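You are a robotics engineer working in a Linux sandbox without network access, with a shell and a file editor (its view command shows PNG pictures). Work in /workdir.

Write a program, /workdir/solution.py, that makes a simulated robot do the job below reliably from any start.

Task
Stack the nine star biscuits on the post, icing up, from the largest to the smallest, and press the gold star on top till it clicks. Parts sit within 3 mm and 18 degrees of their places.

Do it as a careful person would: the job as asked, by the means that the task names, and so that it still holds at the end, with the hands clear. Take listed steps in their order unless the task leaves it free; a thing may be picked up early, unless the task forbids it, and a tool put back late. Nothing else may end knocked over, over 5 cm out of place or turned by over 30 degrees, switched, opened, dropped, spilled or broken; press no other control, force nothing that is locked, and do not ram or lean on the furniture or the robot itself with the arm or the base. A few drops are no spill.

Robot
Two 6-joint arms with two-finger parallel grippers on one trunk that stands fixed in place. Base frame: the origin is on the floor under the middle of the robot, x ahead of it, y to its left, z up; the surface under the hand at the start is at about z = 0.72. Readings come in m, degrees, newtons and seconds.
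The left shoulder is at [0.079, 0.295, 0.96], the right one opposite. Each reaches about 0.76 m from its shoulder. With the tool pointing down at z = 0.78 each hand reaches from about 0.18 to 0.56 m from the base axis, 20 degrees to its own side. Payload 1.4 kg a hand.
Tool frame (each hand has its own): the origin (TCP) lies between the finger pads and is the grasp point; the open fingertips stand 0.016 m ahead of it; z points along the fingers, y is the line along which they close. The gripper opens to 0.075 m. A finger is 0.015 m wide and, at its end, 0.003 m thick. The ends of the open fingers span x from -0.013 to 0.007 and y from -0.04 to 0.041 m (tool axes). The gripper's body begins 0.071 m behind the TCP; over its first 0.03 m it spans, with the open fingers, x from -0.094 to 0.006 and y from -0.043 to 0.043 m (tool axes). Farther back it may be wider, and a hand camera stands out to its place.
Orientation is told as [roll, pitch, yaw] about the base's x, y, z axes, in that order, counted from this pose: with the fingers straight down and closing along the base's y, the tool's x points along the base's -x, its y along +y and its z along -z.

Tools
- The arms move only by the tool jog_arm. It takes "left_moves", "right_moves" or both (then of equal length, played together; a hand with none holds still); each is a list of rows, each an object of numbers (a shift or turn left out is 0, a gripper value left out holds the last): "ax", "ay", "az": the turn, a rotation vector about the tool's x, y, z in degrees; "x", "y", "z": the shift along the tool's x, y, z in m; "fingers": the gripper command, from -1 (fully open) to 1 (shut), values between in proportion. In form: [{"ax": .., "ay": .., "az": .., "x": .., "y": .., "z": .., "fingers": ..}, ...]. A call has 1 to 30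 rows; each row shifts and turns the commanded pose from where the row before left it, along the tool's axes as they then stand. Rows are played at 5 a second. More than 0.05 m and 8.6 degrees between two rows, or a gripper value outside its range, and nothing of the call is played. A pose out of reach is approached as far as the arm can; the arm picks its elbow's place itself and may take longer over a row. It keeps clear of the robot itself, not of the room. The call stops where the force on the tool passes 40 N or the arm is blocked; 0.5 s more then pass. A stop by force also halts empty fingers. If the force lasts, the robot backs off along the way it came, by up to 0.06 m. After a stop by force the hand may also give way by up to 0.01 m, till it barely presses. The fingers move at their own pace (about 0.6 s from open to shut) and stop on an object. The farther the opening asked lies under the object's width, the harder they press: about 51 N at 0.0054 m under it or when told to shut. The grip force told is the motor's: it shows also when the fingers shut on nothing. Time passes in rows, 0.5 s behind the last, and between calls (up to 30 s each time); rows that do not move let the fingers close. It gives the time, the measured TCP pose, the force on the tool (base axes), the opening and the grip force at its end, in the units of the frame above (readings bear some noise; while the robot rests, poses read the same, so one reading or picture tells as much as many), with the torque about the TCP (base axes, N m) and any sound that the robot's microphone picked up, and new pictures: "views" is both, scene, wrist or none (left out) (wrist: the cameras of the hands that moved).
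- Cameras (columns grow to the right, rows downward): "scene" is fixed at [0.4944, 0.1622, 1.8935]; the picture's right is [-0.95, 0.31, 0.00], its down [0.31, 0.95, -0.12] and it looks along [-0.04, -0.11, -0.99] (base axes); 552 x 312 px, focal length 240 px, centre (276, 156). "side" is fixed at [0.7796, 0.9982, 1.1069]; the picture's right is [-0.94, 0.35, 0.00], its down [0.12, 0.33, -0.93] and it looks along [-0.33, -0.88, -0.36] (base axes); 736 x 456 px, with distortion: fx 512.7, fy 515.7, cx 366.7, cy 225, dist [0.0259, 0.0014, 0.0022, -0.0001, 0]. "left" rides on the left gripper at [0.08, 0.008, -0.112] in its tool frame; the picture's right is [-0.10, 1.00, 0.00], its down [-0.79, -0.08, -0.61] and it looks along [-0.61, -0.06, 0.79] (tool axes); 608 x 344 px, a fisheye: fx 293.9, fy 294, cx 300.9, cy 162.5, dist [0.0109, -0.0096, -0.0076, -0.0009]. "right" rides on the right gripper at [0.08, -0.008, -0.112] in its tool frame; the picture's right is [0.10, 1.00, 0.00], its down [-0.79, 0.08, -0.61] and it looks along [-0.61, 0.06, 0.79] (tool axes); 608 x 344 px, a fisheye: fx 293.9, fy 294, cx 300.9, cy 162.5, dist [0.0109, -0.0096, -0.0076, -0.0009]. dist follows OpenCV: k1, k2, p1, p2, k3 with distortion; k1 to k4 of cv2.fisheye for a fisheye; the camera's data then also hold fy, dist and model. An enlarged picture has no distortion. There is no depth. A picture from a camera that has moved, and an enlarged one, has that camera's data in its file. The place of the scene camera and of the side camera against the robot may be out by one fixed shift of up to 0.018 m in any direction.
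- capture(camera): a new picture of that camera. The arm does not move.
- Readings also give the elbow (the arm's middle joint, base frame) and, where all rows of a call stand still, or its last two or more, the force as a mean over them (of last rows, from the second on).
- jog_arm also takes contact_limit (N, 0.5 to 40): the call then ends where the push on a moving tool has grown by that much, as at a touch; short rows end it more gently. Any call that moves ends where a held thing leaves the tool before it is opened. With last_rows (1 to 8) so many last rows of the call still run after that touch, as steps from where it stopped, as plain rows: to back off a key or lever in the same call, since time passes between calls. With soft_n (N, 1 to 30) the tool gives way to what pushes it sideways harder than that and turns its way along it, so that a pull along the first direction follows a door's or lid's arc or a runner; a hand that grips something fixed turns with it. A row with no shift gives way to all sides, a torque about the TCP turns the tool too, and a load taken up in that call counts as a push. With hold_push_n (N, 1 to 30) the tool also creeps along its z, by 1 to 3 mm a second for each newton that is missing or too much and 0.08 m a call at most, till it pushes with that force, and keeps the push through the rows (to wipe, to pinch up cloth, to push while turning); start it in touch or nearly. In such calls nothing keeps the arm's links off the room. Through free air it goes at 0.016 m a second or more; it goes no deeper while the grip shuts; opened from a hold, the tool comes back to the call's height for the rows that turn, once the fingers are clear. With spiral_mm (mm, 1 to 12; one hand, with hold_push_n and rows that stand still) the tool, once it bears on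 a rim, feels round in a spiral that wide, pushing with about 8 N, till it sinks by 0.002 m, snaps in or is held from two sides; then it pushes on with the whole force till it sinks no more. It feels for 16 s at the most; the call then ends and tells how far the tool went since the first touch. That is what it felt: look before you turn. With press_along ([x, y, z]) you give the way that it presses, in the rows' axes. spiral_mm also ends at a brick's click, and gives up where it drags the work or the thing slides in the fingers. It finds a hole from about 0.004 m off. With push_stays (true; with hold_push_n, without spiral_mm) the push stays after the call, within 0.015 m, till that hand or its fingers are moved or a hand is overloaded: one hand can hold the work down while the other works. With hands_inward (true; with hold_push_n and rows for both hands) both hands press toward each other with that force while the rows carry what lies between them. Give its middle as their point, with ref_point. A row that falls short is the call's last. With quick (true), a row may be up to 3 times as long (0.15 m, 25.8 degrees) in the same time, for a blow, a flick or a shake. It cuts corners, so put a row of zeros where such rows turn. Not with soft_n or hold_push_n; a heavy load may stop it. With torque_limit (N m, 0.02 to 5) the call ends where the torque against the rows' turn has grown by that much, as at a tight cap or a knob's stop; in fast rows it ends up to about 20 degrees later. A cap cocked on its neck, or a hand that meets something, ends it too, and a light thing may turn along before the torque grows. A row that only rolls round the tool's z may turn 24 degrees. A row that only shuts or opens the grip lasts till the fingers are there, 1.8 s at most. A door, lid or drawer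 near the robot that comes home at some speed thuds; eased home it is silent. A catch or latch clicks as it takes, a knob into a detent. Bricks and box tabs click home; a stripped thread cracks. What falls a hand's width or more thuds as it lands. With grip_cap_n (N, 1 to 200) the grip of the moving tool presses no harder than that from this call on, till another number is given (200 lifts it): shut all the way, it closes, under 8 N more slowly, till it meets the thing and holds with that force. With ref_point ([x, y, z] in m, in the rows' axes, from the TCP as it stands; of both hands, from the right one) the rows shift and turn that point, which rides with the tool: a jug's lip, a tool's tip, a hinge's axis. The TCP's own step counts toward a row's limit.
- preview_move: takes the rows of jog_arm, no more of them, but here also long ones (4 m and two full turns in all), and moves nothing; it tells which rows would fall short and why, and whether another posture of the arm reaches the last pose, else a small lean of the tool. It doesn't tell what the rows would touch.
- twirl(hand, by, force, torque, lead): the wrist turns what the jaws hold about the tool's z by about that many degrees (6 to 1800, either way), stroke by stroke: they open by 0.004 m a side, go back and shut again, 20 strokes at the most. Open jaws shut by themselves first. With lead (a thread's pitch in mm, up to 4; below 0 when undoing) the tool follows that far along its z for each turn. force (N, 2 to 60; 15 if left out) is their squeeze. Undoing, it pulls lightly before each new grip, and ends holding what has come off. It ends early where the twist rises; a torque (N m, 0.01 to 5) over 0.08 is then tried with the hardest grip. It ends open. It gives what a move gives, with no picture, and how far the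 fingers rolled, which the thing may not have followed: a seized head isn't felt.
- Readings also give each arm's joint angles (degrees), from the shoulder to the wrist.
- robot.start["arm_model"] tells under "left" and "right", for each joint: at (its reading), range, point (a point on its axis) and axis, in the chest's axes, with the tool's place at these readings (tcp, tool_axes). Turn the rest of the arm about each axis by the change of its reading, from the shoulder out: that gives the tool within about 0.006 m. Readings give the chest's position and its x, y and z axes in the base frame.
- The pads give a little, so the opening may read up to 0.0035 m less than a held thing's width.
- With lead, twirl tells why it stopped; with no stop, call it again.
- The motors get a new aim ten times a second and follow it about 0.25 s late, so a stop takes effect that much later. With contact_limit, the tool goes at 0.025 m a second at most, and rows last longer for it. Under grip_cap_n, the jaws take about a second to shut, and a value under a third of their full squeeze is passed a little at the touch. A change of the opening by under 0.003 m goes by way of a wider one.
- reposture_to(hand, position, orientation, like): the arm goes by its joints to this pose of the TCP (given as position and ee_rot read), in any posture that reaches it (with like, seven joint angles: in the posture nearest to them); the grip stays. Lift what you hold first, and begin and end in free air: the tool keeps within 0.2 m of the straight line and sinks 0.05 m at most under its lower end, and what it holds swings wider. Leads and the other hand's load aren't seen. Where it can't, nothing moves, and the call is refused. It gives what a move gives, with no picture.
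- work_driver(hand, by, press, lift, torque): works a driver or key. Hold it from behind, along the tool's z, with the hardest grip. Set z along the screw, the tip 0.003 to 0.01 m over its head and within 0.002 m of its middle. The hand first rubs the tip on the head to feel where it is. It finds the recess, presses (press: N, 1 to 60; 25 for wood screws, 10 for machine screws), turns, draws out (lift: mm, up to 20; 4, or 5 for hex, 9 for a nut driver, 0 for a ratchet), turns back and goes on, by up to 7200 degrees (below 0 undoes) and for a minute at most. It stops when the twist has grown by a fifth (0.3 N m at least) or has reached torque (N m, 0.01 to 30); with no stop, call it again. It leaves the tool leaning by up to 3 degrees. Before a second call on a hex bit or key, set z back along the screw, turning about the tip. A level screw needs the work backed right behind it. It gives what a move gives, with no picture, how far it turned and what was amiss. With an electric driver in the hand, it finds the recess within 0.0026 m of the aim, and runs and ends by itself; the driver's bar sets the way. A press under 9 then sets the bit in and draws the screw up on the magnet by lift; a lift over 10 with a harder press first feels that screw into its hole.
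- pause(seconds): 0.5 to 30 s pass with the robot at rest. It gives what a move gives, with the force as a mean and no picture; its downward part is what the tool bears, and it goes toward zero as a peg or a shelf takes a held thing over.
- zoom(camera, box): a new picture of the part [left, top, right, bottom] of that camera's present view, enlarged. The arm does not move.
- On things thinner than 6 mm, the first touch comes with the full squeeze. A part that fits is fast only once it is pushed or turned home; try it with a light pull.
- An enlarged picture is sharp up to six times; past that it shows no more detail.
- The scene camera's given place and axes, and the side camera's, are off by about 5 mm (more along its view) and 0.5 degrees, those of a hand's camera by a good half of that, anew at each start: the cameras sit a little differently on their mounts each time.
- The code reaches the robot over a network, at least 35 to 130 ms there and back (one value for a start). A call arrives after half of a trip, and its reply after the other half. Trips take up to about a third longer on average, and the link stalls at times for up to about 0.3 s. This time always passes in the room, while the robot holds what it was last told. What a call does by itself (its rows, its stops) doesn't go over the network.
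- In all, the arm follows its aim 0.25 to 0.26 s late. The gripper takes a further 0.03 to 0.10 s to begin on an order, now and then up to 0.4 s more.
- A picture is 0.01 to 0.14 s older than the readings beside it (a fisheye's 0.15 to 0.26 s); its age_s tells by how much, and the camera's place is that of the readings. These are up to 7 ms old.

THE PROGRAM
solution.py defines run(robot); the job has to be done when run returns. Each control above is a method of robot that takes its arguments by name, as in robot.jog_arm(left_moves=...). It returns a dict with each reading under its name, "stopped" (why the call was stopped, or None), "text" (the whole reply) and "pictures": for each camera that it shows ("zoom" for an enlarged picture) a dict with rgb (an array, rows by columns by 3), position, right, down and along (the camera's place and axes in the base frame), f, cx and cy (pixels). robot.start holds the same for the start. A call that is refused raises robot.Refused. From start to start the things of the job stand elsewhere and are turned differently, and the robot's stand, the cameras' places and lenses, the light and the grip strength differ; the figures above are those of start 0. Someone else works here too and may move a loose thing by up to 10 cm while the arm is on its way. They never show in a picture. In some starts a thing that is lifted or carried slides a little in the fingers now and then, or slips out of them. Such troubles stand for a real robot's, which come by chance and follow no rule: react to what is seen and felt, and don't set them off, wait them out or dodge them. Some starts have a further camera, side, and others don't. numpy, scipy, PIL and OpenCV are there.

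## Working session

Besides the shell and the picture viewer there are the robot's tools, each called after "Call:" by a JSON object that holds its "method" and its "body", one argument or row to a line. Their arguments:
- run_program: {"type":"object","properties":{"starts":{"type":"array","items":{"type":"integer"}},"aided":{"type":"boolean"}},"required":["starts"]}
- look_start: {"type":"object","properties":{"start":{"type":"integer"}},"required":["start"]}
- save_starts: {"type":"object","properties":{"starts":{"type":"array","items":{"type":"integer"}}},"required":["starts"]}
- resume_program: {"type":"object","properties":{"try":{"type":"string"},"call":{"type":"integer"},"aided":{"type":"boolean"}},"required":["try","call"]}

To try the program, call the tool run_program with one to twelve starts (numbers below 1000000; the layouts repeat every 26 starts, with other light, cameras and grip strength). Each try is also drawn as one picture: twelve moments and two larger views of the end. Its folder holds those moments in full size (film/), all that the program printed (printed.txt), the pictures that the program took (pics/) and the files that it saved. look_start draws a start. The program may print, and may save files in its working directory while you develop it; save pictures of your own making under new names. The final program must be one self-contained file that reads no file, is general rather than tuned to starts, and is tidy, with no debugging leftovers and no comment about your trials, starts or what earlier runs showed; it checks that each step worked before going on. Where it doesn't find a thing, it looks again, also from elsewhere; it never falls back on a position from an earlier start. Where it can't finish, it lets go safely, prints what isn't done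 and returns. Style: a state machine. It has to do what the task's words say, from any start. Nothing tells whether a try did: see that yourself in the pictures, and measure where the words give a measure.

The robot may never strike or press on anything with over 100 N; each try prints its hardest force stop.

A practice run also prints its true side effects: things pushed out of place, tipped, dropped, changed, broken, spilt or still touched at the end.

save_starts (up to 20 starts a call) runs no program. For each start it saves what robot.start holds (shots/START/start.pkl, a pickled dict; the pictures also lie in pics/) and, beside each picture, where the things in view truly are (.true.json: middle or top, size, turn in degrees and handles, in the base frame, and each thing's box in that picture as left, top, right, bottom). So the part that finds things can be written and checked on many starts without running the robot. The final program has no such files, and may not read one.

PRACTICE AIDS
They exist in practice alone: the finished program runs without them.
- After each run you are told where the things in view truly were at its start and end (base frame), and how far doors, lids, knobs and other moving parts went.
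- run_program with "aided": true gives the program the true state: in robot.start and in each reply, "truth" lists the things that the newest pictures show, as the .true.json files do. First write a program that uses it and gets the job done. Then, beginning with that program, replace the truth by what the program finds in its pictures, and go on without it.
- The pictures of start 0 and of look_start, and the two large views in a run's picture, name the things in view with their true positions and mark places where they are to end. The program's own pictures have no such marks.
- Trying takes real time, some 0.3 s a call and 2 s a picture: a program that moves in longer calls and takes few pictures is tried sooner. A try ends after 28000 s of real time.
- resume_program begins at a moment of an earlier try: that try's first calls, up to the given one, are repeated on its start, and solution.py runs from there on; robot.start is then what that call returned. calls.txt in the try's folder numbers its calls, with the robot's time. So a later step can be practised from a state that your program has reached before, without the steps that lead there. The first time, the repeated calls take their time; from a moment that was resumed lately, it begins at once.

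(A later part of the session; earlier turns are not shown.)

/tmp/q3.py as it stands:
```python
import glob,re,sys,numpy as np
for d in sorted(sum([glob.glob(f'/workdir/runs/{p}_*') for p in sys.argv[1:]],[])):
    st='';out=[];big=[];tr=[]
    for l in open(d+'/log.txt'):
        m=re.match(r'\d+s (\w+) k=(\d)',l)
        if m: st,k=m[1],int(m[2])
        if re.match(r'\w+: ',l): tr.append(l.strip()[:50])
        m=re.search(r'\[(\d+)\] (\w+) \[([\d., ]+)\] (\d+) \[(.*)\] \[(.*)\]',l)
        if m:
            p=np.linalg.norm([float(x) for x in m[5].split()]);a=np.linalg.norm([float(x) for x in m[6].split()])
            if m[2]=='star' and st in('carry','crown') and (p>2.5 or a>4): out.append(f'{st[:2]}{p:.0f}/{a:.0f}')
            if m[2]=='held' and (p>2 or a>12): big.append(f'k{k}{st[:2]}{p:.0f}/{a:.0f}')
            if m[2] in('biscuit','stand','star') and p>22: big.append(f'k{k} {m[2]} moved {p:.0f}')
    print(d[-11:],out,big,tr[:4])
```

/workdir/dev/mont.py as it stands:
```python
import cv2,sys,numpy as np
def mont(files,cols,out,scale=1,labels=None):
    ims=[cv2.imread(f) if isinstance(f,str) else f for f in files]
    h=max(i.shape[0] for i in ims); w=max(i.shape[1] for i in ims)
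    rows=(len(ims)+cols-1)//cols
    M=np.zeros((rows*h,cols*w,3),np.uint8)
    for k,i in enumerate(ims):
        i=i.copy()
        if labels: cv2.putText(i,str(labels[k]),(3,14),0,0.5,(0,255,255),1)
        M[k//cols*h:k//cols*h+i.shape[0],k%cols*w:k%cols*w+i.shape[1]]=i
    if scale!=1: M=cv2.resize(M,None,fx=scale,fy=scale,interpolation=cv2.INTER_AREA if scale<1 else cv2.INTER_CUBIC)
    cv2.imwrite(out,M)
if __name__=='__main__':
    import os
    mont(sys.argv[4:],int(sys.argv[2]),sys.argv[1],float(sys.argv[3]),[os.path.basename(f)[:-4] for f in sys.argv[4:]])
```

Call:
{"method": "run_program", "body": {
  "starts": [107,108,109,110,111,112,113,114,115,116,117,118]
}}

```text
start 107: the program ran to its end; ended at 438 s after 312 calls; force stops 0; side effects: none; picture: runs/055_start107/film.png
truly, at the start (base frame, m): iced star biscuit middle [0.556, -0.18, 0.73], turned -70.0 degrees; iced star biscuit middle [0.394, 0.379, 0.73], turned -38.0 degrees; iced star biscuit middle [0.422, 0.134, 0.73], turned 36.0 degrees; iced star biscuit middle [0.568, -0.332, 0.73], turned -43.0 degrees; iced star biscuit middle [0.356, -0.346, 0.726], turned -120.0 degrees; iced star biscuit middle [0.674, 0.022, 0.726], turned 40.0 degrees; iced star biscuit middle [0.475, 0.276, 0.73], turned -71.0 degrees; iced star biscuit middle [0.303, -0.09, 0.726], turned -120.0 degrees; iced star biscuit middle [0.332, 0.219, 0.73], turned -89.0 degrees; gold star finial middle [0.684, -0.49, 0.743], turned 171.0 degrees; baking sheet middle [0.416, 0.256, 0.724], turned -98.0 degrees; biscuit tree stand middle [0.47, -0.02, 0.79], turned -90.0 degrees; baking sheet middle [0.52, -0.295, 0.724], turned -90.0 degrees
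truly, at the end (base frame, m): iced star biscuit middle [0.47, -0.02, 0.742], turned -30.0 degrees; iced star biscuit middle [0.47, -0.02, 0.754], turned -93.0 degrees; iced star biscuit middle [0.47, -0.02, 0.766], turned 30.0 degrees; iced star biscuit middle [0.47, -0.02, 0.778], turned -28.0 degrees; iced star biscuit middle [0.47, -0.02, 0.79], turned -29.0 degrees; iced star biscuit middle [0.47, -0.02, 0.802], turned 31.0 degrees; iced star biscuit middle [0.47, -0.02, 0.814], turned -90.0 degrees; iced star biscuit middle [0.47, -0.02, 0.826], turned -89.0 degrees; iced star biscuit middle [0.47, -0.02, 0.838], turned -151.0 degrees; gold star finial middle [0.47, -0.02, 0.871], turned -147.0 degrees
58s    !! thud None
99s    !! thud None
425s    !! snap None
431s The nine biscuits are stacked and the gold star has clicked.
438s end 438.1 312

start 108: the program ran to its end; ended at 435 s after 308 calls; force stops 0; side effects: none; picture: runs/055_start108/film.png
truly, at the start (base frame, m): iced star biscuit middle [0.594, -0.105, 0.73], turned -67.0 degrees; iced star biscuit middle [0.532, 0.511, 0.73], turned -38.0 degrees; iced star biscuit middle [0.534, 0.254, 0.73], turned 121.0 degrees; iced star biscuit middle [0.615, -0.256, 0.73], turned -39.0 degrees; iced star biscuit middle [0.52, -0.354, 0.73], turned -35.0 degrees; iced star biscuit middle [0.5, 0.383, 0.73], turned -74.0 degrees; iced star biscuit middle [0.653, 0.104, 0.726], turned -135.0 degrees; iced star biscuit middle [0.274, -0.059, 0.726], turned 90.0 degrees; iced star biscuit middle [0.318, 0.14, 0.726], turned -94.0 degrees; gold star finial middle [0.669, -0.365, 0.747], turned -8.0 degrees; biscuit tree stand middle [0.47, 0.08, 0.79], turned -90.0 degrees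; baking sheet middle [0.565, -0.222, 0.724], turned -87.0 degrees; baking sheet middle [0.556, 0.388, 0.724], turned -97.0 degrees
truly, at the end (base frame, m): iced star biscuit middle [0.47, 0.08, 0.742], turned -31.0 degrees; iced star biscuit middle [0.47, 0.08, 0.754], turned -91.0 degrees; iced star biscuit middle [0.47, 0.08, 0.766], turned 90.0 degrees; iced star biscuit middle [0.47, 0.08, 0.778], turned -30.0 degrees; iced star biscuit middle [0.47, 0.08, 0.79], turned 31.0 degrees; iced star biscuit middle [0.47, 0.08, 0.802], turned -90.0 degrees; iced star biscuit middle [0.47, 0.08, 0.814], turned -146.0 degrees; iced star biscuit middle [0.47, 0.08, 0.826], turned 149.0 degrees; iced star biscuit middle [0.47, 0.08, 0.838], turned -150.0 degrees; gold star finial middle [0.47, 0.08, 0.871], turned 40.0 degrees
68s    !! thud None
106s    !! thud None
421s    !! snap None
427s The nine biscuits are stacked and the gold star has clicked.
434s end 434.5 308

start 109: the program ran to its end; ended at 408 s after 295 calls; force stops 0; side effects: none; picture: runs/055_start109/film.png
truly, at the start (base frame, m): iced star biscuit middle [0.529, -0.08, 0.73], turned 139.0 degrees; iced star biscuit middle [0.405, 0.512, 0.73], turned -37.0 degrees; iced star biscuit middle [0.581, 0.309, 0.726], turned 84.0 degrees; iced star biscuit middle [0.283, -0.12, 0.726], turned -43.0 degrees; iced star biscuit middle [0.547, -0.476, 0.726], turned -104.0 degrees; iced star biscuit middle [0.375, 0.383, 0.73], turned -73.0 degrees; iced star biscuit middle [0.489, 0.411, 0.73], turned -70.0 degrees; iced star biscuit middle [0.633, 0.111, 0.726], turned 71.0 degrees; iced star biscuit middle [0.385, 0.292, 0.73], turned 149.0 degrees; gold star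 finial middle [0.737, -0.005, 0.743], turned -18.0 degrees; biscuit tree stand middle [0.47, 0.08, 0.79], turned -90.0 degrees; baking sheet middle [0.431, 0.389, 0.724], turned -96.0 degrees; baking sheet middle [0.52, -0.195, 0.724], turned -90.0 degrees
truly, at the end (base frame, m): iced star biscuit middle [0.471, 0.079, 0.742], turned 151.0 degrees; iced star biscuit middle [0.47, 0.08, 0.754], turned -88.0 degrees; iced star biscuit middle [0.47, 0.08, 0.766], turned 30.0 degrees; iced star biscuit middle [0.47, 0.08, 0.778], turned 32.0 degrees; iced star biscuit middle [0.47, 0.079, 0.79], turned -30.0 degrees; iced star biscuit middle [0.47, 0.079, 0.802], turned -153.0 degrees; iced star biscuit middle [0.47, 0.079, 0.814], turned -90.0 degrees; iced star biscuit middle [0.47, 0.079, 0.826], turned 90.0 degrees; iced star biscuit middle [0.47, 0.079, 0.838], turned 90.0 degrees; gold star finial middle [0.47, 0.079, 0.871], turned -21.0 degrees
52s    !! thud None
395s    !! snap None
402s The nine biscuits are stacked and the gold star has clicked.
408s end 407.7 295

start 110: the program ran to its end; ended at 434 s after 304 calls; force stops 0; side effects: none; picture: runs/055_start110/film.png
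truly, at the start (base frame, m): iced star biscuit middle [0.664, 0.036, 0.726], turned -178.0 degrees; iced star biscuit middle [0.441, 0.492, 0.73], turned -32.0 degrees; iced star biscuit middle [0.496, 0.234, 0.73], turned -44.0 degrees; iced star biscuit middle [0.566, -0.13, 0.73], turned 164.0 degrees; iced star biscuit middle [0.289, -0.192, 0.726], turned -52.0 degrees; iced star biscuit middle [0.422, 0.361, 0.73], turned -68.0 degrees; iced star biscuit middle [0.659, 0.153, 0.726], turned 72.0 degrees; iced star biscuit middle [0.551, -0.281, 0.73], turned 168.0 degrees; iced star biscuit middle [0.369, 0.106, 0.726], turned 95.0 degrees; gold star finial middle [0.759, -0.331, 0.743], turned -136.0 degrees; biscuit tree stand middle [0.47, 0.08, 0.79], turned -90.0 degrees; baking sheet middle [0.478, 0.372, 0.724], turned -91.0 degrees; baking sheet middle [0.52, -0.195, 0.724], turned -90.0 degrees
truly, at the end (base frame, m): iced star biscuit middle [0.47, 0.08, 0.742], turned -151.0 degrees; iced star biscuit middle [0.47, 0.08, 0.754], turned -90.0 degrees; iced star biscuit middle [0.47, 0.08, 0.766], turned -93.0 degrees; iced star biscuit middle [0.47, 0.08, 0.778], turned 151.0 degrees; iced star biscuit middle [0.47, 0.08, 0.79], turned -90.0 degrees; iced star biscuit middle [0.47, 0.08, 0.802], turned -90.0 degrees; iced star biscuit middle [0.47, 0.08, 0.814], turned 91.0 degrees; iced star biscuit middle [0.47, 0.08, 0.826], turned -151.0 degrees; iced star biscuit middle [0.47, 0.08, 0.838], turned 93.0 degrees; gold star finial middle [0.47, 0.08, 0.871], turned -120.0 degrees
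420s    !! snap None
426s The nine biscuits are stacked and the gold star has clicked.
434s end 433.5 304

start 111: the program ran to its end; ended at 438 s after 319 calls; force stops 0; side effects: none; picture: runs/055_start111/film.png
truly, at the start (base frame, m): iced star biscuit middle [0.429, -0.07, 0.73], turned -72.0 degrees; iced star biscuit middle [0.483, 0.514, 0.73], turned -30.0 degrees; iced star biscuit middle [0.567, 0.298, 0.73], turned -70.0 degrees; iced star biscuit middle [0.437, -0.223, 0.73], turned -44.0 degrees; iced star biscuit middle [0.335, -0.313, 0.73], turned -39.0 degrees; iced star biscuit middle [0.468, 0.383, 0.73], turned -66.0 degrees; iced star biscuit middle [0.358, 0.307, 0.726], turned 98.0 degrees; iced star biscuit middle [0.599, 0.06, 0.726], turned 55.0 degrees; iced star biscuit middle [0.644, 0.151, 0.726], turned -32.0 degrees; gold star finial middle [0.661, -0.244, 0.743], turned 75.0 degrees; biscuit tree stand middle [0.47, 0.08, 0.79], turned -90.0 degrees; baking sheet middle [0.39, -0.184, 0.724], turned -92.0 degrees; baking sheet middle [0.523, 0.396, 0.724], turned -89.0 degrees
truly, at the end (base frame, m): iced star biscuit middle [0.47, 0.08, 0.742], turned -27.0 degrees; iced star biscuit middle [0.47, 0.08, 0.754], turned -90.0 degrees; iced star biscuit middle [0.47, 0.08, 0.766], turned -89.0 degrees; iced star biscuit middle [0.47, 0.08, 0.778], turned -31.0 degrees; iced star biscuit middle [0.47, 0.08, 0.79], turned -92.0 degrees; iced star biscuit middle [0.47, 0.08, 0.802], turned -91.0 degrees; iced star biscuit middle [0.47, 0.08, 0.814], turned 28.0 degrees; iced star biscuit middle [0.47, 0.08, 0.826], turned 89.0 degrees; iced star biscuit middle [0.47, 0.08, 0.838], turned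 -29.0 degrees; gold star finial middle [0.47, 0.08, 0.871], turned 45.0 degrees
53s    !! thud None
82s    !! thud None
280s pick: the fingertips missed the hole of biscuit 8
424s    !! snap None
430s The nine biscuits are stacked and the gold star has clicked.
438s end 437.6 319

start 112: the program ran to its end; ended at 282 s after 189 calls; force stops 0; side effects: none; picture: runs/055_start112/film.png
truly, at the start (base frame, m): iced star biscuit middle [0.633, -0.053, 0.73], turned 103.0 degrees; iced star biscuit middle [0.534, 0.509, 0.73], turned -160.0 degrees; iced star biscuit middle [0.566, 0.372, 0.73], turned -52.0 degrees; iced star biscuit middle [0.635, -0.216, 0.73], turned -64.0 degrees; iced star biscuit middle [0.508, -0.267, 0.73], turned -59.0 degrees; iced star biscuit middle [0.368, 0.48, 0.731], turned 49.0 degrees; iced star biscuit middle [0.634, 0.178, 0.726], turned -150.0 degrees; iced star biscuit middle [0.492, -0.063, 0.726], turned -40.0 degrees; iced star biscuit middle [0.34, 0.095, 0.726], turned 54.0 degrees; gold star finial middle [0.381, -0.144, 0.743], turned 87.0 degrees; biscuit tree stand middle [0.47, 0.13, 0.79], turned -90.0 degrees; baking sheet middle [0.493, 0.451, 0.724], turned -71.0 degrees; cake pillar middle [0.445, -0.795, 0.794], turned -90.0 degrees; cake pillar middle [0.445, -0.845, 0.794], turned -90.0 degrees; cake pillar middle [0.445, -0.895, 0.794], turned -90.0 degrees; pillar holder middle [0.445, -0.87, 0.74], turned -90.0 degrees
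truly, at the end (base frame, m): iced star biscuit middle [0.47, 0.13, 0.742], turned 90.0 degrees; iced star biscuit middle [0.47, 0.13, 0.754], turned 150.0 degrees; iced star biscuit middle [0.47, 0.13, 0.766], turned -91.0 degrees; iced star biscuit middle [0.47, 0.13, 0.778], turned -30.0 degrees; iced star biscuit middle [0.47, 0.13, 0.79], turned -28.0 degrees; iced star biscuit middle [0.332, 0.468, 0.731], turned 51.0 degrees; iced star biscuit middle [0.634, 0.178, 0.726], turned -150.0 degrees; iced star biscuit middle [0.492, -0.063, 0.726], turned -40.0 degrees; iced star biscuit middle [0.34, 0.095, 0.726], turned 54.0 degrees; gold star finial middle [0.381, -0.144, 0.743], turned 87.0 degrees
66s    !! thud None
107s    !! thud None
242s carry: biscuit 6 slipped from the fingers
273s carry: biscuit 6 slipped from the fingers
276s Not done: 5 of 9 biscuits are stacked, and the gold star was not seen clicked on the post.
282s end 282.2 189

start 113: the program ran to its end; ended at 435 s after 314 calls; force stops 0; side effects: none; picture: runs/055_start113/film.png
truly, at the start (base frame, m): iced star biscuit middle [0.556, -0.18, 0.73], turned -70.0 degrees; iced star biscuit middle [0.513, 0.382, 0.73], turned -33.0 degrees; iced star biscuit middle [0.592, 0.129, 0.73], turned 8.0 degrees; iced star biscuit middle [0.73, -0.252, 0.726], turned 148.0 degrees; iced star biscuit middle [0.468, -0.425, 0.73], turned -38.0 degrees; iced star biscuit middle [0.492, 0.252, 0.73], turned -69.0 degrees; iced star biscuit middle [0.361, 0.21, 0.726], turned -36.0 degrees; iced star biscuit middle [0.291, -0.279, 0.726], turned 148.0 degrees; iced star biscuit middle [0.308, -0.012, 0.726], turned -113.0 degrees; gold star finial middle [0.774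, -0.402, 0.743], turned 5.0 degrees; baking sheet middle [0.548, 0.261, 0.724], turned -92.0 degrees; baking sheet middle [0.52, -0.295, 0.724], turned -90.0 degrees
truly, at the end (base frame, m): iced star biscuit middle [0.47, -0.02, 0.742], turned -31.0 degrees; iced star biscuit middle [0.47, -0.02, 0.754], turned -92.0 degrees; iced star biscuit middle [0.47, -0.02, 0.766], turned -30.0 degrees; iced star biscuit middle [0.471, -0.02, 0.778], turned 150.0 degrees; iced star biscuit middle [0.47, -0.02, 0.79], turned 30.0 degrees; iced star biscuit middle [0.47, -0.02, 0.802], turned -89.0 degrees; iced star biscuit middle [0.47, -0.02, 0.814], turned -34.0 degrees; iced star biscuit middle [0.47, -0.02, 0.826], turned -90.0 degrees; iced star biscuit middle [0.47, -0.02, 0.838], turned -149.0 degrees; gold star finial middle [0.47, -0.02, 0.871], turned 36.0 degrees
52s    !! thud None
86s    !! thud None
174s    !! thud None
282s pick: the fingertips missed the hole of biscuit 8
422s    !! snap None
429s The nine biscuits are stacked and the gold star has clicked.
435s end 435.1 314

start 114: the program ran to its end; ended at 447 s after 333 calls; force stops 0; side effects: none; picture: runs/055_start114/film.png
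truly, at the start (base frame, m): iced star biscuit middle [0.688, 0.025, 0.726], turned -24.0 degrees; iced star biscuit middle [0.481, 0.474, 0.73], turned -31.0 degrees; iced star biscuit middle [0.563, 0.257, 0.73], turned -71.0 degrees; iced star biscuit middle [0.616, -0.154, 0.73], turned -39.0 degrees; iced star biscuit middle [0.508, -0.332, 0.73], turned -39.0 degrees; iced star biscuit middle [0.373, 0.277, 0.726], turned 51.0 degrees; iced star biscuit middle [0.759, 0.224, 0.726], turned -147.0 degrees; iced star biscuit middle [0.503, -0.096, 0.73], turned 154.0 degrees; iced star biscuit middle [0.372, 0.082, 0.726], turned -4.0 degrees; gold star finial middle [0.295, -0.1, 0.743], turned 66.0 degrees; biscuit tree stand middle [0.47, 0.08, 0.79], turned -90.0 degrees; baking sheet middle [0.52, 0.355, 0.724], turned -90.0 degrees; baking sheet middle [0.564, -0.203, 0.724], turned -92.0 degrees
truly, at the end (base frame, m): iced star biscuit middle [0.47, 0.08, 0.742], turned -34.0 degrees; iced star biscuit middle [0.47, 0.08, 0.754], turned -90.0 degrees; iced star biscuit middle [0.47, 0.08, 0.766], turned -90.0 degrees; iced star biscuit middle [0.47, 0.08, 0.778], turned -30.0 degrees; iced star biscuit middle [0.47, 0.08, 0.79], turned -30.0 degrees; iced star biscuit middle [0.47, 0.08, 0.802], turned 29.0 degrees; iced star biscuit middle [0.47, 0.08, 0.814], turned -153.0 degrees; iced star biscuit middle [0.47, 0.08, 0.826], turned 151.0 degrees; iced star biscuit middle [0.47, 0.08, 0.838], turned 29.0 degrees; gold star finial middle [0.47, 0.08, 0.871], turned 152.0 degrees
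71s    !! thud None
434s    !! snap None
440s The nine biscuits are stacked and the gold star has clicked.
446s end 446.5 333

start 115: the program ran to its end; ended at 441 s after 337 calls; force stops 0; side effects: none; picture: runs/055_start115/film.png
truly, at the start (base frame, m): iced star biscuit middle [0.656, 0.125, 0.726], turned -101.0 degrees; iced star biscuit middle [0.488, 0.463, 0.73], turned -125.0 degrees; iced star biscuit middle [0.563, 0.307, 0.73], turned -71.0 degrees; iced star biscuit middle [0.509, -0.287, 0.73], turned 73.0 degrees; iced star biscuit middle [0.307, -0.118, 0.726], turned -106.0 degrees; iced star biscuit middle [0.285, 0.207, 0.726], turned 73.0 degrees; iced star biscuit middle [0.71, 0.262, 0.726], turned -69.0 degrees; iced star biscuit middle [0.573, -0.025, 0.73], turned 38.0 degrees; iced star biscuit middle [0.47, 0.307, 0.73], turned 87.0 degrees; gold star finial middle [0.559, -0.413, 0.743], turned 136.0 degrees; biscuit tree stand middle [0.47, 0.13, 0.79], turned -90.0 degrees; baking sheet middle [0.52, -0.145, 0.724], turned -90.0 degrees; baking sheet middle [0.52, 0.405, 0.724], turned -90.0 degrees
truly, at the end (base frame, m): iced star biscuit middle [0.47, 0.13, 0.742], turned -89.0 degrees; iced star biscuit middle [0.47, 0.13, 0.754], turned -149.0 degrees; iced star biscuit middle [0.47, 0.13, 0.766], turned -89.0 degrees; iced star biscuit middle [0.47, 0.13, 0.778], turned 89.0 degrees; iced star biscuit middle [0.47, 0.13, 0.79], turned -150.0 degrees; iced star biscuit middle [0.47, 0.13, 0.802], turned 30.0 degrees; iced star biscuit middle [0.47, 0.13, 0.814], turned -90.0 degrees; iced star biscuit middle [0.47, 0.13, 0.826], turned 30.0 degrees; iced star biscuit middle [0.47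, 0.13, 0.838], turned 29.0 degrees; gold star finial middle [0.47, 0.13, 0.871], turned -133.0 degrees
59s    !! thud None
92s    !! thud None
289s pick: biscuit 8 is not where it was seen
427s    !! snap None
433s The nine biscuits are stacked and the gold star has clicked.
441s end 441.3 337

start 116: the program ran to its end; ended at 411 s after 297 calls; force stops 0; side effects: none; picture: runs/055_start116/film.png
truly, at the start (base frame, m): iced star biscuit middle [0.587, -0.16, 0.73], turned -29.0 degrees; iced star biscuit middle [0.415, 0.488, 0.73], turned -40.0 degrees; iced star biscuit middle [0.422, 0.277, 0.73], turned 177.0 degrees; iced star biscuit middle [0.723, -0.325, 0.726], turned 44.0 degrees; iced star biscuit middle [0.551, -0.297, 0.73], turned -23.0 degrees; iced star biscuit middle [0.283, 0.368, 0.726], turned 147.0 degrees; iced star biscuit middle [0.511, 0.387, 0.73], turned -101.0 degrees; iced star biscuit middle [0.368, -0.039, 0.726], turned -68.0 degrees; iced star biscuit middle [0.365, 0.108, 0.726], turned 7.0 degrees; gold star finial middle [0.347, -0.194, 0.743], turned -155.0 degrees; biscuit tree stand middle [0.47, 0.08, 0.79], turned -90.0 degrees; baking sheet middle [0.434, 0.364, 0.724], turned -99.0 degrees; baking sheet middle [0.582, -0.202, 0.724], turned -96.0 degrees
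truly, at the end (base frame, m): iced star biscuit middle [0.47, 0.08, 0.742], turned -27.0 degrees; iced star biscuit middle [0.47, 0.08, 0.754], turned -88.0 degrees; iced star biscuit middle [0.47, 0.08, 0.766], turned 150.0 degrees; iced star biscuit middle [0.47, 0.081, 0.778], turned 90.0 degrees; iced star biscuit middle [0.47, 0.08, 0.79], turned 31.0 degrees; iced star biscuit middle [0.47, 0.08, 0.802], turned 30.0 degrees; iced star biscuit middle [0.47, 0.08, 0.814], turned -149.0 degrees; iced star biscuit middle [0.47, 0.08, 0.826], turned -30.0 degrees; iced star biscuit middle [0.47, 0.08, 0.838], turned 30.0 degrees; gold star finial middle [0.47, 0.08, 0.871], turned -136.0 degrees
64s    !! thud None
133s    !! thud None
397s    !! snap None
404s The nine biscuits are stacked and the gold star has clicked.
411s end 410.8 297

start 117: the program ran to its end; ended at 383 s after 275 calls; force stops 0; side effects: none; picture: runs/055_start117/film.png
truly, at the start (base frame, m): iced star biscuit middle [0.498, -0.084, 0.73], turned -77.0 degrees; iced star biscuit middle [0.567, 0.491, 0.73], turned -33.0 degrees; iced star biscuit middle [0.588, 0.258, 0.73], turned 85.0 degrees; iced star biscuit middle [0.549, -0.229, 0.73], turned -39.0 degrees; iced star biscuit middle [0.416, -0.446, 0.726], turned 76.0 degrees; iced star biscuit middle [0.384, 0.219, 0.726], turned 176.0 degrees; iced star biscuit middle [0.657, 0.397, 0.73], turned -66.0 degrees; iced star biscuit middle [0.427, -0.211, 0.73], turned 70.0 degrees; iced star biscuit middle [0.62, 0.089, 0.726], turned -173.0 degrees; gold star finial middle [0.73, -0.307, 0.743], turned -41.0 degrees; baking sheet middle [0.498, -0.196, 0.724], turned -86.0 degrees
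truly, at the end (base frame, m): iced star biscuit middle [0.47, 0.08, 0.742], turned -89.0 degrees; iced star biscuit middle [0.47, 0.08, 0.754], turned -90.0 degrees; iced star biscuit middle [0.47, 0.08, 0.766], turned 31.0 degrees; iced star biscuit middle [0.47, 0.08, 0.778], turned -30.0 degrees; iced star biscuit middle [0.47, 0.08, 0.79], turned 150.0 degrees; iced star biscuit middle [0.47, 0.08, 0.802], turned 152.0 degrees; iced star biscuit middle [0.47, 0.08, 0.814], turned -91.0 degrees; iced star biscuit middle [0.47, 0.08, 0.826], turned 91.0 degrees; iced star biscuit middle [0.47, 0.08, 0.838], turned -152.0 degrees; gold star finial middle [0.47, 0.08, 0.871], turned 43.0 degrees
51s    !! thud None
86s    !! thud None
370s    !! snap None
376s The nine biscuits are stacked and the gold star has clicked.
383s end 383.2 275

start 118: the program ran to its end; ended at 507 s after 372 calls; force stops 0; side effects: none; picture: runs/055_start118/film.png
truly, at the start (base frame, m): iced star biscuit middle [0.695, 0.019, 0.726], turned -79.0 degrees; iced star biscuit middle [0.481, 0.474, 0.73], turned -31.0 degrees; iced star biscuit middle [0.563, 0.257, 0.73], turned -71.0 degrees; iced star biscuit middle [0.534, -0.235, 0.73], turned 104.0 degrees; iced star biscuit middle [0.536, -0.362, 0.73], turned -30.0 degrees; iced star biscuit middle [0.346, 0.113, 0.726], turned 155.0 degrees; iced star biscuit middle [0.768, 0.367, 0.726], turned -1.0 degrees; iced star biscuit middle [0.294, -0.115, 0.726], turned 68.0 degrees; iced star biscuit middle [0.439, 0.322, 0.73], turned -137.0 degrees; gold star finial middle [0.583, -0.051, 0.747], turned -151.0 degrees; baking sheet middle [0.57, -0.227, 0.724], turned -82.0 degrees; baking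 sheet middle [0.52, 0.355, 0.724], turned -90.0 degrees; cake pillar middle [0.445, -0.845, 0.794], turned -90.0 degrees; peppermint stick middle [0.39, 0.955, 0.754], turned 0.0 degrees; wooden rest middle [0.39, 0.955, 0.747], turned 0.0 degrees
truly, at the end (base frame, m): iced star biscuit middle [0.47, 0.08, 0.742], turned -90.0 degrees; iced star biscuit middle [0.47, 0.08, 0.754], turned -90.0 degrees; iced star biscuit middle [0.47, 0.08, 0.766], turned -87.0 degrees; iced star biscuit middle [0.47, 0.08, 0.778], turned 148.0 degrees; iced star biscuit middle [0.47, 0.08, 0.79], turned 31.0 degrees; iced star biscuit middle [0.47, 0.08, 0.802], turned 151.0 degrees; iced star biscuit middle [0.47, 0.08, 0.814], turned -32.0 degrees; iced star biscuit middle [0.47, 0.08, 0.826], turned 150.0 degrees; iced star biscuit middle [0.47, 0.08, 0.838], turned -150.0 degrees; gold star finial middle [0.47, 0.08, 0.871], turned -137.0 degrees
98s    !! thud None
132s    !! thud None
494s    !! snap None
500s The nine biscuits are stacked and the gold star has clicked.
507s end 507.4 372
```

```bash
cd /workdir && ls -lt dev | head -40; ls runs | awk -F_ '{a[$1]=a[$1]" "$2} END{for(k in a) print k, a[k]}' | sort | tail -28
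```

```text
total 7320
-rw-r--r-- 1 agent agent    4463 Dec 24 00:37 wrap.py
-rw-r--r-- 1 agent agent    1445 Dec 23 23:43 x6.py
-rw-r--r-- 1 agent agent     616 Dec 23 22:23 x7.py
-rw-r--r-- 1 agent agent 1642505 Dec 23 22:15 m.png
-rw-r--r-- 1 agent agent    2113 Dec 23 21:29 x5.py
-rw-r--r-- 1 agent agent     955 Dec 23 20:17 x1.py
-rw-r--r-- 1 agent agent    2918 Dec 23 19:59 x_stuck.py
-rw-r--r-- 1 agent agent    1703 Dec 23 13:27 x4.py
-rw-r--r-- 1 agent agent    1528 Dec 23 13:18 base.py
-rw-r--r-- 1 agent agent    5796 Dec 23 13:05 x2.py
-rw-r--r-- 1 agent agent     705 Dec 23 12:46 x3.py
-rw-r--r-- 1 agent agent    2865 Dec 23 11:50 e11.py
-rw-r--r-- 1 agent agent    3591 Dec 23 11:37 e10.py
-rw-r--r-- 1 agent agent    2731 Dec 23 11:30 e9.py
-rw-r--r-- 1 agent agent    3301 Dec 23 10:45 e8.py
-rw-r--r-- 1 agent agent    3217 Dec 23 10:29 e7.py
-rw-r--r-- 1 agent agent     532 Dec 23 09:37 e6.py
-rw-r--r-- 1 agent agent    2477 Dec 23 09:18 e5.py
-rw-r--r-- 1 agent agent    2610 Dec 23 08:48 e4.py
-rw-r--r-- 1 agent agent    4402 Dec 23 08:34 e3.py
-rwxr-xr-x 1 agent agent     217 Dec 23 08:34 build.sh
-rw-r--r-- 1 agent agent    2969 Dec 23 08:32 cal3.py
-rw-r--r-- 1 agent agent    2804 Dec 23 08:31 cal2.py
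-rw-r--r-- 1 agent agent    1155 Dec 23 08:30 cal1.py
-rw-r--r-- 1 agent agent     476 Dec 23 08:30 cal.py
-rw-r--r-- 1 agent agent  335346 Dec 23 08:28 m2.png
-rw-r--r-- 1 agent agent    3956 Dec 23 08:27 geo1.py
-rw-r--r-- 1 agent agent     388 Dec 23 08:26 showlog.py
-rw-r--r-- 1 agent agent    2227 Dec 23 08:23 e2.py
-rw-r--r-- 1 agent agent    3202 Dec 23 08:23 lib0.py
-rw-r--r-- 1 agent agent     873 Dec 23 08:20 e1.py
-rw-r--r-- 1 agent agent    1780 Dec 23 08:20 kin.py
-rw-r--r-- 1 agent agent 5369670 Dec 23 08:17 m1.png
-rw-r--r-- 1 agent agent     781 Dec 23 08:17 mont.py
-rw-r--r-- 1 agent agent     928 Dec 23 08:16 summ.py
028  start60
029  start60
030  start60
031  start60
032  start46 start47 start48 start49 start50 start51
033  start60
034  start60
035  start60
036  start60
037  start60
038  start60
039  start28 start72 start73 start78 start79 start80 start81 start82 start83 start84 start85 start86
040  start81
041  start81
042  start46 start47 start55 start81
043  start81
044  start46 start47 start48 start49 start50 start51 start55 start81
045  start28
046  start28 start36 start54 start80
047  start28
048  start28
049  start2 start28 start36 start54 start67
050  start54
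051  start2 start28 start36 start54
052  start2 start28 start36 start81 start87 start88 start89 start90 start91 start92 start93 start94
053  start8
054  start100 start101 start102 start103 start104 start105 start106 start95 start96 start97 start98 start99
055  start107 start108 start109 start110 start111 start112 start113 start114 start115 start116 start117 start118
```

```bash
cd /workdir && python3 /tmp/q3.py 055 | head -60; tail -40 runs/055_start112/log.txt
```

```text
55_start107 [] ['k0 stand moved 24', 'k0 biscuit moved 30', 'k1 biscuit moved 31', 'k2 biscuit moved 30', 'k3 biscuit moved 36', 'k4 biscuit moved 30', 'k5 biscuit moved 30', 'k6 biscuit moved 30', 'k7 biscuit moved 27', 'k8 biscuit moved 34', 'k9 star moved 35'] []
55_start108 [] ['k6 biscuit moved 62'] []
55_start109 ['ca11/27', 'cr1/5'] ['k1 biscuit moved 37'] []
55_start110 ['ca4/6'] ['k0 biscuit moved 60', 'k0 biscuit moved 26'] []
55_start111 ['ca3/1'] [] ['pick: the fingertips missed the hole of biscuit 8']
55_start112 [] ['k1 biscuit moved 56'] ['carry: biscuit 6 slipped from the fingers', 'carry: biscuit 6 slipped from the fingers']
55_start113 [] [] ['pick: the fingertips missed the hole of biscuit 8']
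55_start114 [] [] []
55_start115 [] ['k3ca2/4'] ['pick: biscuit 8 is not where it was seen']
55_start116 ['ca4/0'] [] []
55_start117 [] [] []
55_start118 [] ['k6 biscuit moved 23', 'k7 biscuit moved 28'] []
   [41] biscuit [0.98] 353 [-1.   0.4 -1.8] [-0.9  1.8  1.6]
187s pick k=4 right az=3 lean=42 r0 s0 open=1.0 calls=126
   [42] biscuit [0.98] 342 [-0.1 -0.5  0.2] [ 0.1 -0.1  0.1]
   settle 2 1.1 [0.  1.  0.5] 0.5
197s carry k=4 right az=3 lean=42 r0 s0 open=6.7 calls=135
   [43] held [0.89] 182 [-0.3  0.3 -0.5] [ 0. -0.  0.]
   [44] stand [0.82, 0.74] 295 [2.7 0.7 2.7] [ 0.9 -1.9 -0. ]
202s thread k=4 right az=32 lean=42 r0 s0 open=6.7 calls=137
   [45] held [0.92] 196 [-0.  -0.  -0.1] [-0.1 -0.   0.1]
   [46] pin [0.98] 192 [ 2.8 -3.2  1.6] [ 0.   0.3 -1.2]
   settle 2 1.3 [-0.3 -0.6 -1.1] 0.1
   [47] held [0.93] 199 [-0.  -0.1 -0.1] [-0.1 -0.1  0.1]
   [48] aside [0.87] 214 [-0.7  1.   0. ]
   settle 1 0.4 [-0.1  0.3  0.2] 0.1
213s check k=4 right az=32 lean=42 r0 s0 open=2.0 calls=146
   [49] stand [0.79, 0.81] 285 [-3.2  1.9 -1.2] [0.5 0.4 3.5]
223s approach k=5 left az=49 lean=42 r0 s0 open=2.0 calls=149
   [50] biscuit [0.99] 358 [-4.6  4.6  5.5] [0.8 0.1 1.4]
227s pick k=5 left az=50 lean=42 r0 s0 open=2.0 calls=151
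   [51] biscuit [0.99] 358 [-0.7  1.3  0.3] [ 0.1 -0.   0.3]
   settle 2 0.8 [ 0.  -0.1  0.8] 0.2
237s carry k=5 left az=50 lean=42 r0 s0 open=7.5 calls=160
carry: biscuit 6 slipped from the fingers
242s recover k=5 left az=-26 lean=42 r0 s0 open=11.0 calls=162
244s survey k=5 left az=-26 lean=42 r0 s0 open=2.0 calls=164
   stand [471.1 132.3 721.4] ranks [5.07, 5.97, 6.91, 7.87] bare [(633, 0.83, [0.38, -0.14])]
249s inspect k=5 left az=-26 lean=42 r0 s0 open=2.0 calls=172
   [52] stand [0.83, 0.79] 300 [ 1.4 -3.1 -1.6] [-0.4 -0.6 -0.6]
255s approach k=5 left az=50 lean=42 r0 s0 open=2.0 calls=174
   [53] biscuit [0.99] 358 [-6.2  5.3  3.8] [0.3 0.6 1.7]
260s pick k=5 left az=51 lean=42 r0 s0 open=2.0 calls=176
   [54] biscuit [0.99] 358 [ 0.3  0.1 -0. ] [ 0.  -0.  -0.1]
   settle 0 0.8 [0.4 0.3 0.7] 0.4
268s carry k=5 left az=51 lean=42 r0 s0 open=7.3 calls=183
carry: biscuit 6 slipped from the fingers
273s recover k=5 left az=33 lean=42 r0 s0 open=11.0 calls=185
276s give_up k=5 left az=33 lean=42 r0 s0 open=2.0 calls=187
Not done: 5 of 9 biscuits are stacked, and the gold star was not seen clicked on the post.
277s leave k=5 left az=33 lean=42 r0 s0 open=2.0 calls=188
end 282.2 189
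```

```bash
cd /workdir && cat dev/x_stuck.py; echo -----; cat dev/x1.py; echo ----; cat dev/x5.py; echo; for r in 028 029 030 031 033 034 035 036 037 038; do echo "== $r"; cat runs/${r}_start60/printed.txt | tail -25 | cut -c1-200; done 2>/dev/null | head -220
```

```text
def tell(J,label):
    T=J.robot.capture(camera=J.arm.side)['truth']
    near=lambda s:min([t for t in T if s in t['name']],key=lambda t:length(np.array(t['centre'])-J.part.pose.p),default=None)
    f=lambda t:t and (t['centre'],t['yaw'],t['tilt'],t['foot_top_z'])
    a=J.arm
    print(f'> {label} open {a.opening*1000:.1f} F',np.array(a.reply[a.side+'_wrist_force']),'M',a.reply[a.side+'_moment'],'lag',(a.aim.p-a.reading.p)*1000,f'{a.aim.angle_to(a.reading):.1f}',f(near('iced')),f(near('sheet')))
def about(pose,point,turn): return Pose(point,spin(turn))@pose.shifted(-point)
def goto_biscuit(robot,rank=5):
    J=Job(Counted(robot));J.prepare();J.survey();J.inspect()
    J.table.biscuits=[p for p in J.table.biscuits if p.rank>rank-0.5];J.table.count=rank
    s=J.choose()
    while s!=J.pick: s=s()
    return J
def grip(J,spread=HOLE_SPREAD):
    arm, way = J.arm, J.way
    arm.set_opening(0.0)
    arm.reach(before(in_hole(J.part.pose, way), way, 0.0, 0.016), 0.1, 0.003, 1)
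    J.see_biscuit(0.02)
    g = in_hole(J.part.pose, way)
    arm.reach(g, 0.03, 0.0009, 5)
    arm.set_opening(spread)
    return g
def resumed(robot,run):
    st={'arm_model':{'left': {'at': [25.08, 5.35, 0.0, 93.98, 80.61, 90.17, 24.91], 'range': [[-148.0, 173.0], [-88.0, 118.0], [0.0, 0.0], [2.0, 175.0], [-88.0, 88.0], [2.0, 178.0], [-118.0, 118.0]], 'point': [[0.06, 0.3, -0.0409], [0.0781, 0.2915, 0.0], [0.0781, 0.2915, 0.0], [0.1004, 0.2811, 0.2629], [0.3281, 0.1745, 0.2824], [0.364, 0.1577, 0.2084], [0.3283, 0.1745, 0.1731]], 'axis': [[0.0, 0.0, -1.0], [0.4239, 0.9057, 0.0], [0.0, 0.0, 0.0], [0.4239, 0.9057, 0.0], [0.4239, 0.9057, 0.0], [0.9057, -0.4239, 0.0012], [-0.0024, -0.0022, 1.0]], 'slides': [False, False, False, False, False, False, False], 'tcp': [0.2846, 0.1749, 0.042], 'tool_axes': [[-1.0, 0.0029, -0.0023], [0.0029, 1.0, 0.0022], [0.0024, 0.0022, -1.0]]}, 'right': {'at': [-27.97, 24.94, 0.0, 82.6, 72.01, 90.67, -27.87], 'range': [[-148.0, 173.0], [-88.0, 118.0], [0.0, 0.0], [2.0, 175.0], [-88.0, 88.0], [2.0, 178.0], [-118.0, 118.0]], 'point': [[0.06, -0.3, -0.0409], [0.0777, -0.3094, 0.0], [0.0777, -0.3094, 0.0], [0.176, -0.3616, 0.2394], [0.3983, -0.4796, 0.2227], [0.4337, -0.4984, 0.149], [0.3988, -0.4804, 0.1134]], 'axis': [[0.0, 0.0, 1.0], [0.469, 0.8832, 0.0], [0.0, 0.0, 0.0], [0.469, 0.8832, 0.0], [0.469, 0.8832, 0.0], [-0.8832, 0.469, -0.0078], [0.0014, -0.014, -0.9999]], 'slides': [False, False, False, False, False, False, False], 'tcp': [0.355, -0.4822, -0.0176], 'tool_axes': [[-1.0, 0.0018, -0.0015], [0.0018, 0.9999, -0.014], [0.0014, -0.014, -0.9999]]}}};pics={}
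    for c in ('left','right'):
        r=robot.capture(camera=c);pics[c]=r['pictures'][c]
    st.update({k:v for k,v in robot.pause(seconds=0.5).items() if k!='pictures'});st['pictures']=pics
    class R:
        start=st;Refused=robot.Refused
        def __getattr__(s,n): return getattr(robot,n)
    return R()
-----
def run(robot):
    robot=resumed(robot,'035_start60')
    J=goto_biscuit(robot);a=J.arm
    g=grip(J,0.0115)
    for ang in (15,-15,0):
        a.slide(about(g,J.part.pose.p,UP*ang).shifted(UP*0.004),0.03,3);tell(J,f'twist {ang}')
    a.reach(g.shifted(UP*0.002),0.02,0.001,3);a.set_opening(0.002);a.slide(g.shifted(UP*0.03));J.see_biscuit(0.03)
    a.set_opening(0.0)
    way=Way(a,35,20)
    for az,r in ((201,0.027),(261,0.027),(141,0.027)):
        a.travel(before(hand_pose(J.part.pose.p,way.azimuth,way.lean),way,0.0,0.04));J.see_biscuit(0.03)
        g=hand_pose(J.part.pose.p+r*heading(az),way.azimuth,way.lean)
        a.reach(g.shifted(UP*0.006),0.04,0.001,4)
        for i in range(12):
            if a.slide(Pose(np.r_[g.p[:2],a.pose.p[2]-0.006],g.rot),0.03) or a.reply['left_wrist_force'][2]>15: break
        tell(J,f'press {az} {i}')
        a.note(robot.pause(seconds=10))
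        a.relax();a.slide(a.pose.shifted(UP*0.03));tell(J,'up')
----
def fing(o): return {'fingers':float(1-2*o/FULL_OPENING)}
VARS={'three':[fing(0.0032),fing(0.0064),fing(0.0105),{}],'slow':[fing(0.0032),{},fing(0.0064),{},fing(0.0095),{}]}
def run(robot):
    rng=np.random.default_rng(int(robot.start['left_position'][0]*1e4))
    J=Job(Counted(robot));J.prepare();J.survey();J.inspect()
    out=open('stress.txt','w',buffering=1);tot={v:[0,0,0] for v in VARS};n=0
    allb=list(J.table.biscuits)
    for rank in (8,7,6):
        J.table.biscuits=list(allb);J.table.count=rank;J.tries=0
        try:
            J.part=min(allb,key=lambda p:abs(p.rank-rank));J.table.next_part=lambda:J.part
            s=J.choose()
            while s==J.approach: s=s()
            if s!=J.pick or J.way.lean>44: continue
            arm,way=J.arm,J.way;fr=spin(-UP*way.azimuth)
            arm.set_opening(0.0)
            for cyc in range(22 if rank==8 else 30):
                if n>=30: break
                n+=1
                arm.slide(before(in_hole(J.part.pose, way), way, 0.0, 0.016), 0.1)
                J.see_biscuit(0.01)
                g=in_hole(J.part.pose, way)
                off=np.array([rng.uniform(-1,1.2),rng.uniform(-1,1),rng.uniform(-2.5,0)])/1000
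                arm.heard=''
                arm.reach(g.shifted(fr.T@off),0.03,0.0009,2)
                pre=arm.heard
                v=list(VARS)[rng.integers(len(VARS))]
                p0=arm.pose.p;lag=fr@(arm.aim.p-arm.reading.p)*1000;at=fr@(arm.pose(FINGERTIP)-g(FINGERTIP))*1000;F=np.array(arm.reply[arm.side+'_wrist_force'])
                arm.play(VARS[v])
                broke='crash' in arm.heard
                _print(v,rank,way.lean,*np.round(off*1000,1),*np.round(at,1),*np.round(lag,1),F[2],*np.round(fr@(arm.pose.p-p0)*1000,1),round(arm.opening*1000,1),int(broke),int(bool(pre)),file=out)
                tot[v][0]+=1;tot[v][1]+=broke;tot[v][2]+=int(arm.pose.p[2]-p0[2]>0.005)
                arm.play([fing(0.0)])
                if broke: break
            arm.slide(arm.pose.shifted(UP*0.03))
        except Trouble as e:
            print('   trouble',e);J.back_off()
    print('result',tot)

== 028
42s > gripped open 6.4 F [ 0. -1.  2.] M [-0.01, 0.02, -0.02] lag [-1.1 -0.5 -1.9] 0.3 ([0.369, 0.481, 0.731], 49.0, 0, [0.725, 0.737]) ([0.494, 0.451, 0.724], -71.0, 0, [0.72, 0.729])
43s > lift open 6.6 F [ 0.9 -1.1 -2.6] M [0.02, 0.04, 0.03] lag [4.1 2.1 6.5] 1.3 ([0.363, 0.478, 0.738], 50.0, 2, [0.73, 0.745]) ([0.488, 0.449, 0.728], -71.0, 2, [0.72, 0.736])
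56s > 12 s later open 6.8 F [ 0.3  1.1 -2. ] M [-0.01, 0.0, 0.04] lag [4.3 2.3 6.5] 1.3 ([0.363, 0.478, 0.738], 50.0, 2, [0.73, 0.745]) ([0.488, 0.449, 0.728], -70.0, 2, [0.72, 0.736])
60s > twist 15 open 7.0 F [-0.5 -0.5  0. ] M [-0.03, 0.0, -0.03] lag [1.5 3.  0.1] 1.5 ([0.367, 0.478, 0.731], 50.0, 0, [0.725, 0.737]) ([0.491, 0.45, 0.724], -70.0, 0, [0.72, 0.729])
62s > twist -15 open 7.4 F [-0.1  0.5  0. ] M [0.02, 0.01, 0.05] lag [-0.7 -0.5  0.7] 0.7 ([0.369, 0.482, 0.731], 49.0, 0, [0.725, 0.737]) ([0.494, 0.452, 0.724], -71.0, 0, [0.72, 0.729])
65s > twist 30 open 10.0 F [-0.2 -0.5  0.6] M [0.04, -0.05, -0.01] lag [-2.7 -1.7 -4. ] 1.2 ([0.369, 0.482, 0.731], 49.0, 0, [0.725, 0.737]) ([0.494, 0.452, 0.724], -71.0, 0, [0.72, 0.729])
68s > twist -30 open 10.0 F [ 0.2  0.4 -0.1] M [0.01, 0.01, -0.02] lag [-3.1 -0.8 -1.8] 0.6 ([0.369, 0.482, 0.731], 49.0, 0, [0.725, 0.737]) ([0.494, 0.452, 0.724], -71.0, 0, [0.72, 0.729])
71s > lift open 10.0 F [ 0.5 -1.1 -0.9] M [0.05, -0.02, 0.05] lag [ 0.7 -0.5  1.7] 0.4 ([0.369, 0.482, 0.731], 49.0, 0, [0.725, 0.737]) ([0.494, 0.452, 0.724], -71.0, 0, [0.72, 0.729])
74s > harder open 14.0 F [-0.2 -0.4  1.3] M [0.01, -0.04, 0.01] lag [-5.5 -3.5 -6.3] 1.7 ([0.37, 0.483, 0.731], 49.0, 0, [0.725, 0.737]) ([0.494, 0.452, 0.724], -71.0, 0, [0.72, 0.729])
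76s > twist 20 open 14.0 F [-0.6  0.6  0. ] M [-0.06, -0.01, 0.04] lag [-2.3 -2.  -3.7] 1.0 ([0.37, 0.483, 0.731], 49.0, 0, [0.725, 0.737]) ([0.494, 0.452, 0.724], -71.0, 0, [0.72, 0.729])
79s > twist -20 open 14.0 F [ 1.2  0.7 -0.4] M [-0.02, -0.02, 0.02] lag [-3.3 -1.6 -1.9] 1.0 ([0.37, 0.483, 0.731], 49.0, 0, [0.725, 0.737]) ([0.494, 0.452, 0.724], -71.0, 0, [0.72, 0.729])
82s > lift open 14.0 F [ 0.9  0.4 -1.5] M [0.0, 0.01, -0.01] lag [-0.4 -0.9  1.1] 0.3 ([0.37, 0.483, 0.731], 49.0, 0, [0.725, 0.737]) ([0.494, 0.452, 0.724], -71.0, 0, [0.72, 0.729])
85s > pitch 10 open 14.0 F [-0.9 -0.4  0.2] M [0.02, -0.05, -0.03] lag [-3.7 -0.6 -2.3] 1.2 ([0.37, 0.483, 0.731], 49.0, 0, [0.725, 0.737]) ([0.495, 0.452, 0.724], -71.0, 0, [0.72, 0.729])
88s > pitch -10 open 14.0 F [ 0.3  0.4 -0.1] M [0.01, 0.01, 0.0] lag [-2.9 -0.8 -3.1] 0.5 ([0.37, 0.483, 0.731], 49.0, 0, [0.725, 0.737]) ([0.495, 0.452, 0.724], -71.0, 0, [0.72, 0.729])
92s > lift open 14.0 F [-0.1  0.3 -1.5] M [0.01, -0.04, 0.02] lag [0.7 0.  1.7] 0.2 ([0.37, 0.483, 0.731], 49.0, 0, [0.725, 0.737]) ([0.494, 0.452, 0.724], -71.0, 0, [0.72, 0.729])
95s > roll 10 open 14.0 F [-1.5 -0.1  1.1] M [0.03, -0.05, 0.02] lag [-3.6 -2.1 -4.4] 1.4 ([0.371, 0.483, 0.731], 49.0, 0, [0.725, 0.737]) ([0.495, 0.453, 0.724], -71.0, 0, [0.72, 0.729])
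98s > roll -10 open 14.0 F [-0.5 -0.5  0.2] M [0.01, 0.04, 0.01] lag [-4.4 -3.  -3.4] 1.1 ([0.371, 0.483, 0.731], 49.0, 0, [0.725, 0.737]) ([0.495, 0.453, 0.724], -71.0, 0, [0.72, 0.729])
101s > lift open 14.0 F [1.1 0.3 0.6] M [0.01, 0.0, 0.02] lag [ 0.8 -0.6  1.1] 0.2 ([0.371, 0.483, 0.731], 49.0, 0, [0.725, 0.737]) ([0.495, 0.452, 0.724], -71.0, 0, [0.72, 0.729])
106s > off open 2.0 F [ 0.7 -0.3 -0.3] M [0.01, -0.02, 0.02] lag [2.7 1.2 2.2] 0.3 ([0.371, 0.484, 0.731], 49.0, 0, [0.725, 0.737]) ([0.495, 0.453, 0.724], -71.0, 0, [0.72, 0.729])
== 029
40s    !! None stopped in row 3 (left hand): the force on the tool passed its limit at 40 N (the readings are from after the stop); the commanded pose is now the measured one
42s    !! None stopped in row 3 (left hand): the force on the tool passed its limit at 40 N (the readings are from after the stop); the commanded pose is now the measured one
45s    !! None stopped in row 3 (left hand): the force on the tool passed its limit at 40 N (the readings are from after the stop); the commanded pose is now the measured one
48s    !! None stopped in row 3 (left hand): the force on the tool passed its limit at 40 N (the readings are from after the stop); the commanded pose is now the measured one
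51s    !! None stopped in row 2 (left hand): the force on the tool passed its limit at 40 N (the readings are from after the stop); the commanded pose is now the measured one
94s    !! None stopped in row 2 (left hand): the force on the tool passed its limit at 40 N (the readings are from after the stop); the commanded pose is now the measured one
97s    !! None stopped in row 3 (left hand): the force on the tool passed its limit at 40 N (the readings are from after the stop); the commanded pose is now the measured one
99s    !! None stopped in row 3 (left hand): the force on the tool passed its limit at 40 N (the readings are from after the stop); the commanded pose is now the measured one
103s    !! None stopped in row 3 (left hand): the force on the tool passed its limit at 40 N (the readings are from after the stop); the commanded pose is now the measured one
== 030
Traceback (most recent call last):
  File "solution.py", line 1678, in run
    b.travel(before(gb,w,0.02,0.05))
    ~~~~~~~~^^^^^^^^^^^^^^^^^^^^^^^^
  File "solution.py", line 648, in travel
    raise Trouble(f"the {self.side} arm cannot reach there")
<run_path>.Trouble: the right arm cannot reach there
== 031
== 033
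== 034
== 035
== 036
Traceback (most recent call last):
  File "solution.py", line 1681, in run
    robot=resumed(robot,'035_start60')
  File "solution.py", line 1672, in resumed
    st=dict(pickle.load(open(f'/workdir/runs/{run}/moves.pkl','rb'))[1]);pics={}
                        ~~~~^^^^^^^^^^^^^^^^^^^^^^^^^^^^^^^^^^^^^^^
FileNotFoundError: [Errno 2] No such file or directory: '/workdir/runs/035_start60/moves.pkl'
== 037
== 038
1447s    !! None stopped in row 1 (left hand): the force on the tool passed its limit at 40 N (the readings are from after the stop); the commanded pose is now the measured one
```

```bash
cd /workdir && python3 dev/mont.py /tmp/m.png 2 1 runs/055_start112/ov_050.jpg runs/055_start112/ov_051.jpg runs/055_start112/ov_053.jpg runs/055_start112/ov_054.jpg; ls runs/055_start112 | head -5; ls runs/055_start112/pics | tail -12
```

```text
calls.txt
film
film.png
log.txt
look_000.pkl
200_zoom.json
200_zoom.png
201_zoom.json
201_zoom.png
203_zoom.json
203_zoom.png
205_zoom.json
205_zoom.png
209_zoom.json
209_zoom.png
215_zoom.json
215_zoom.png
```

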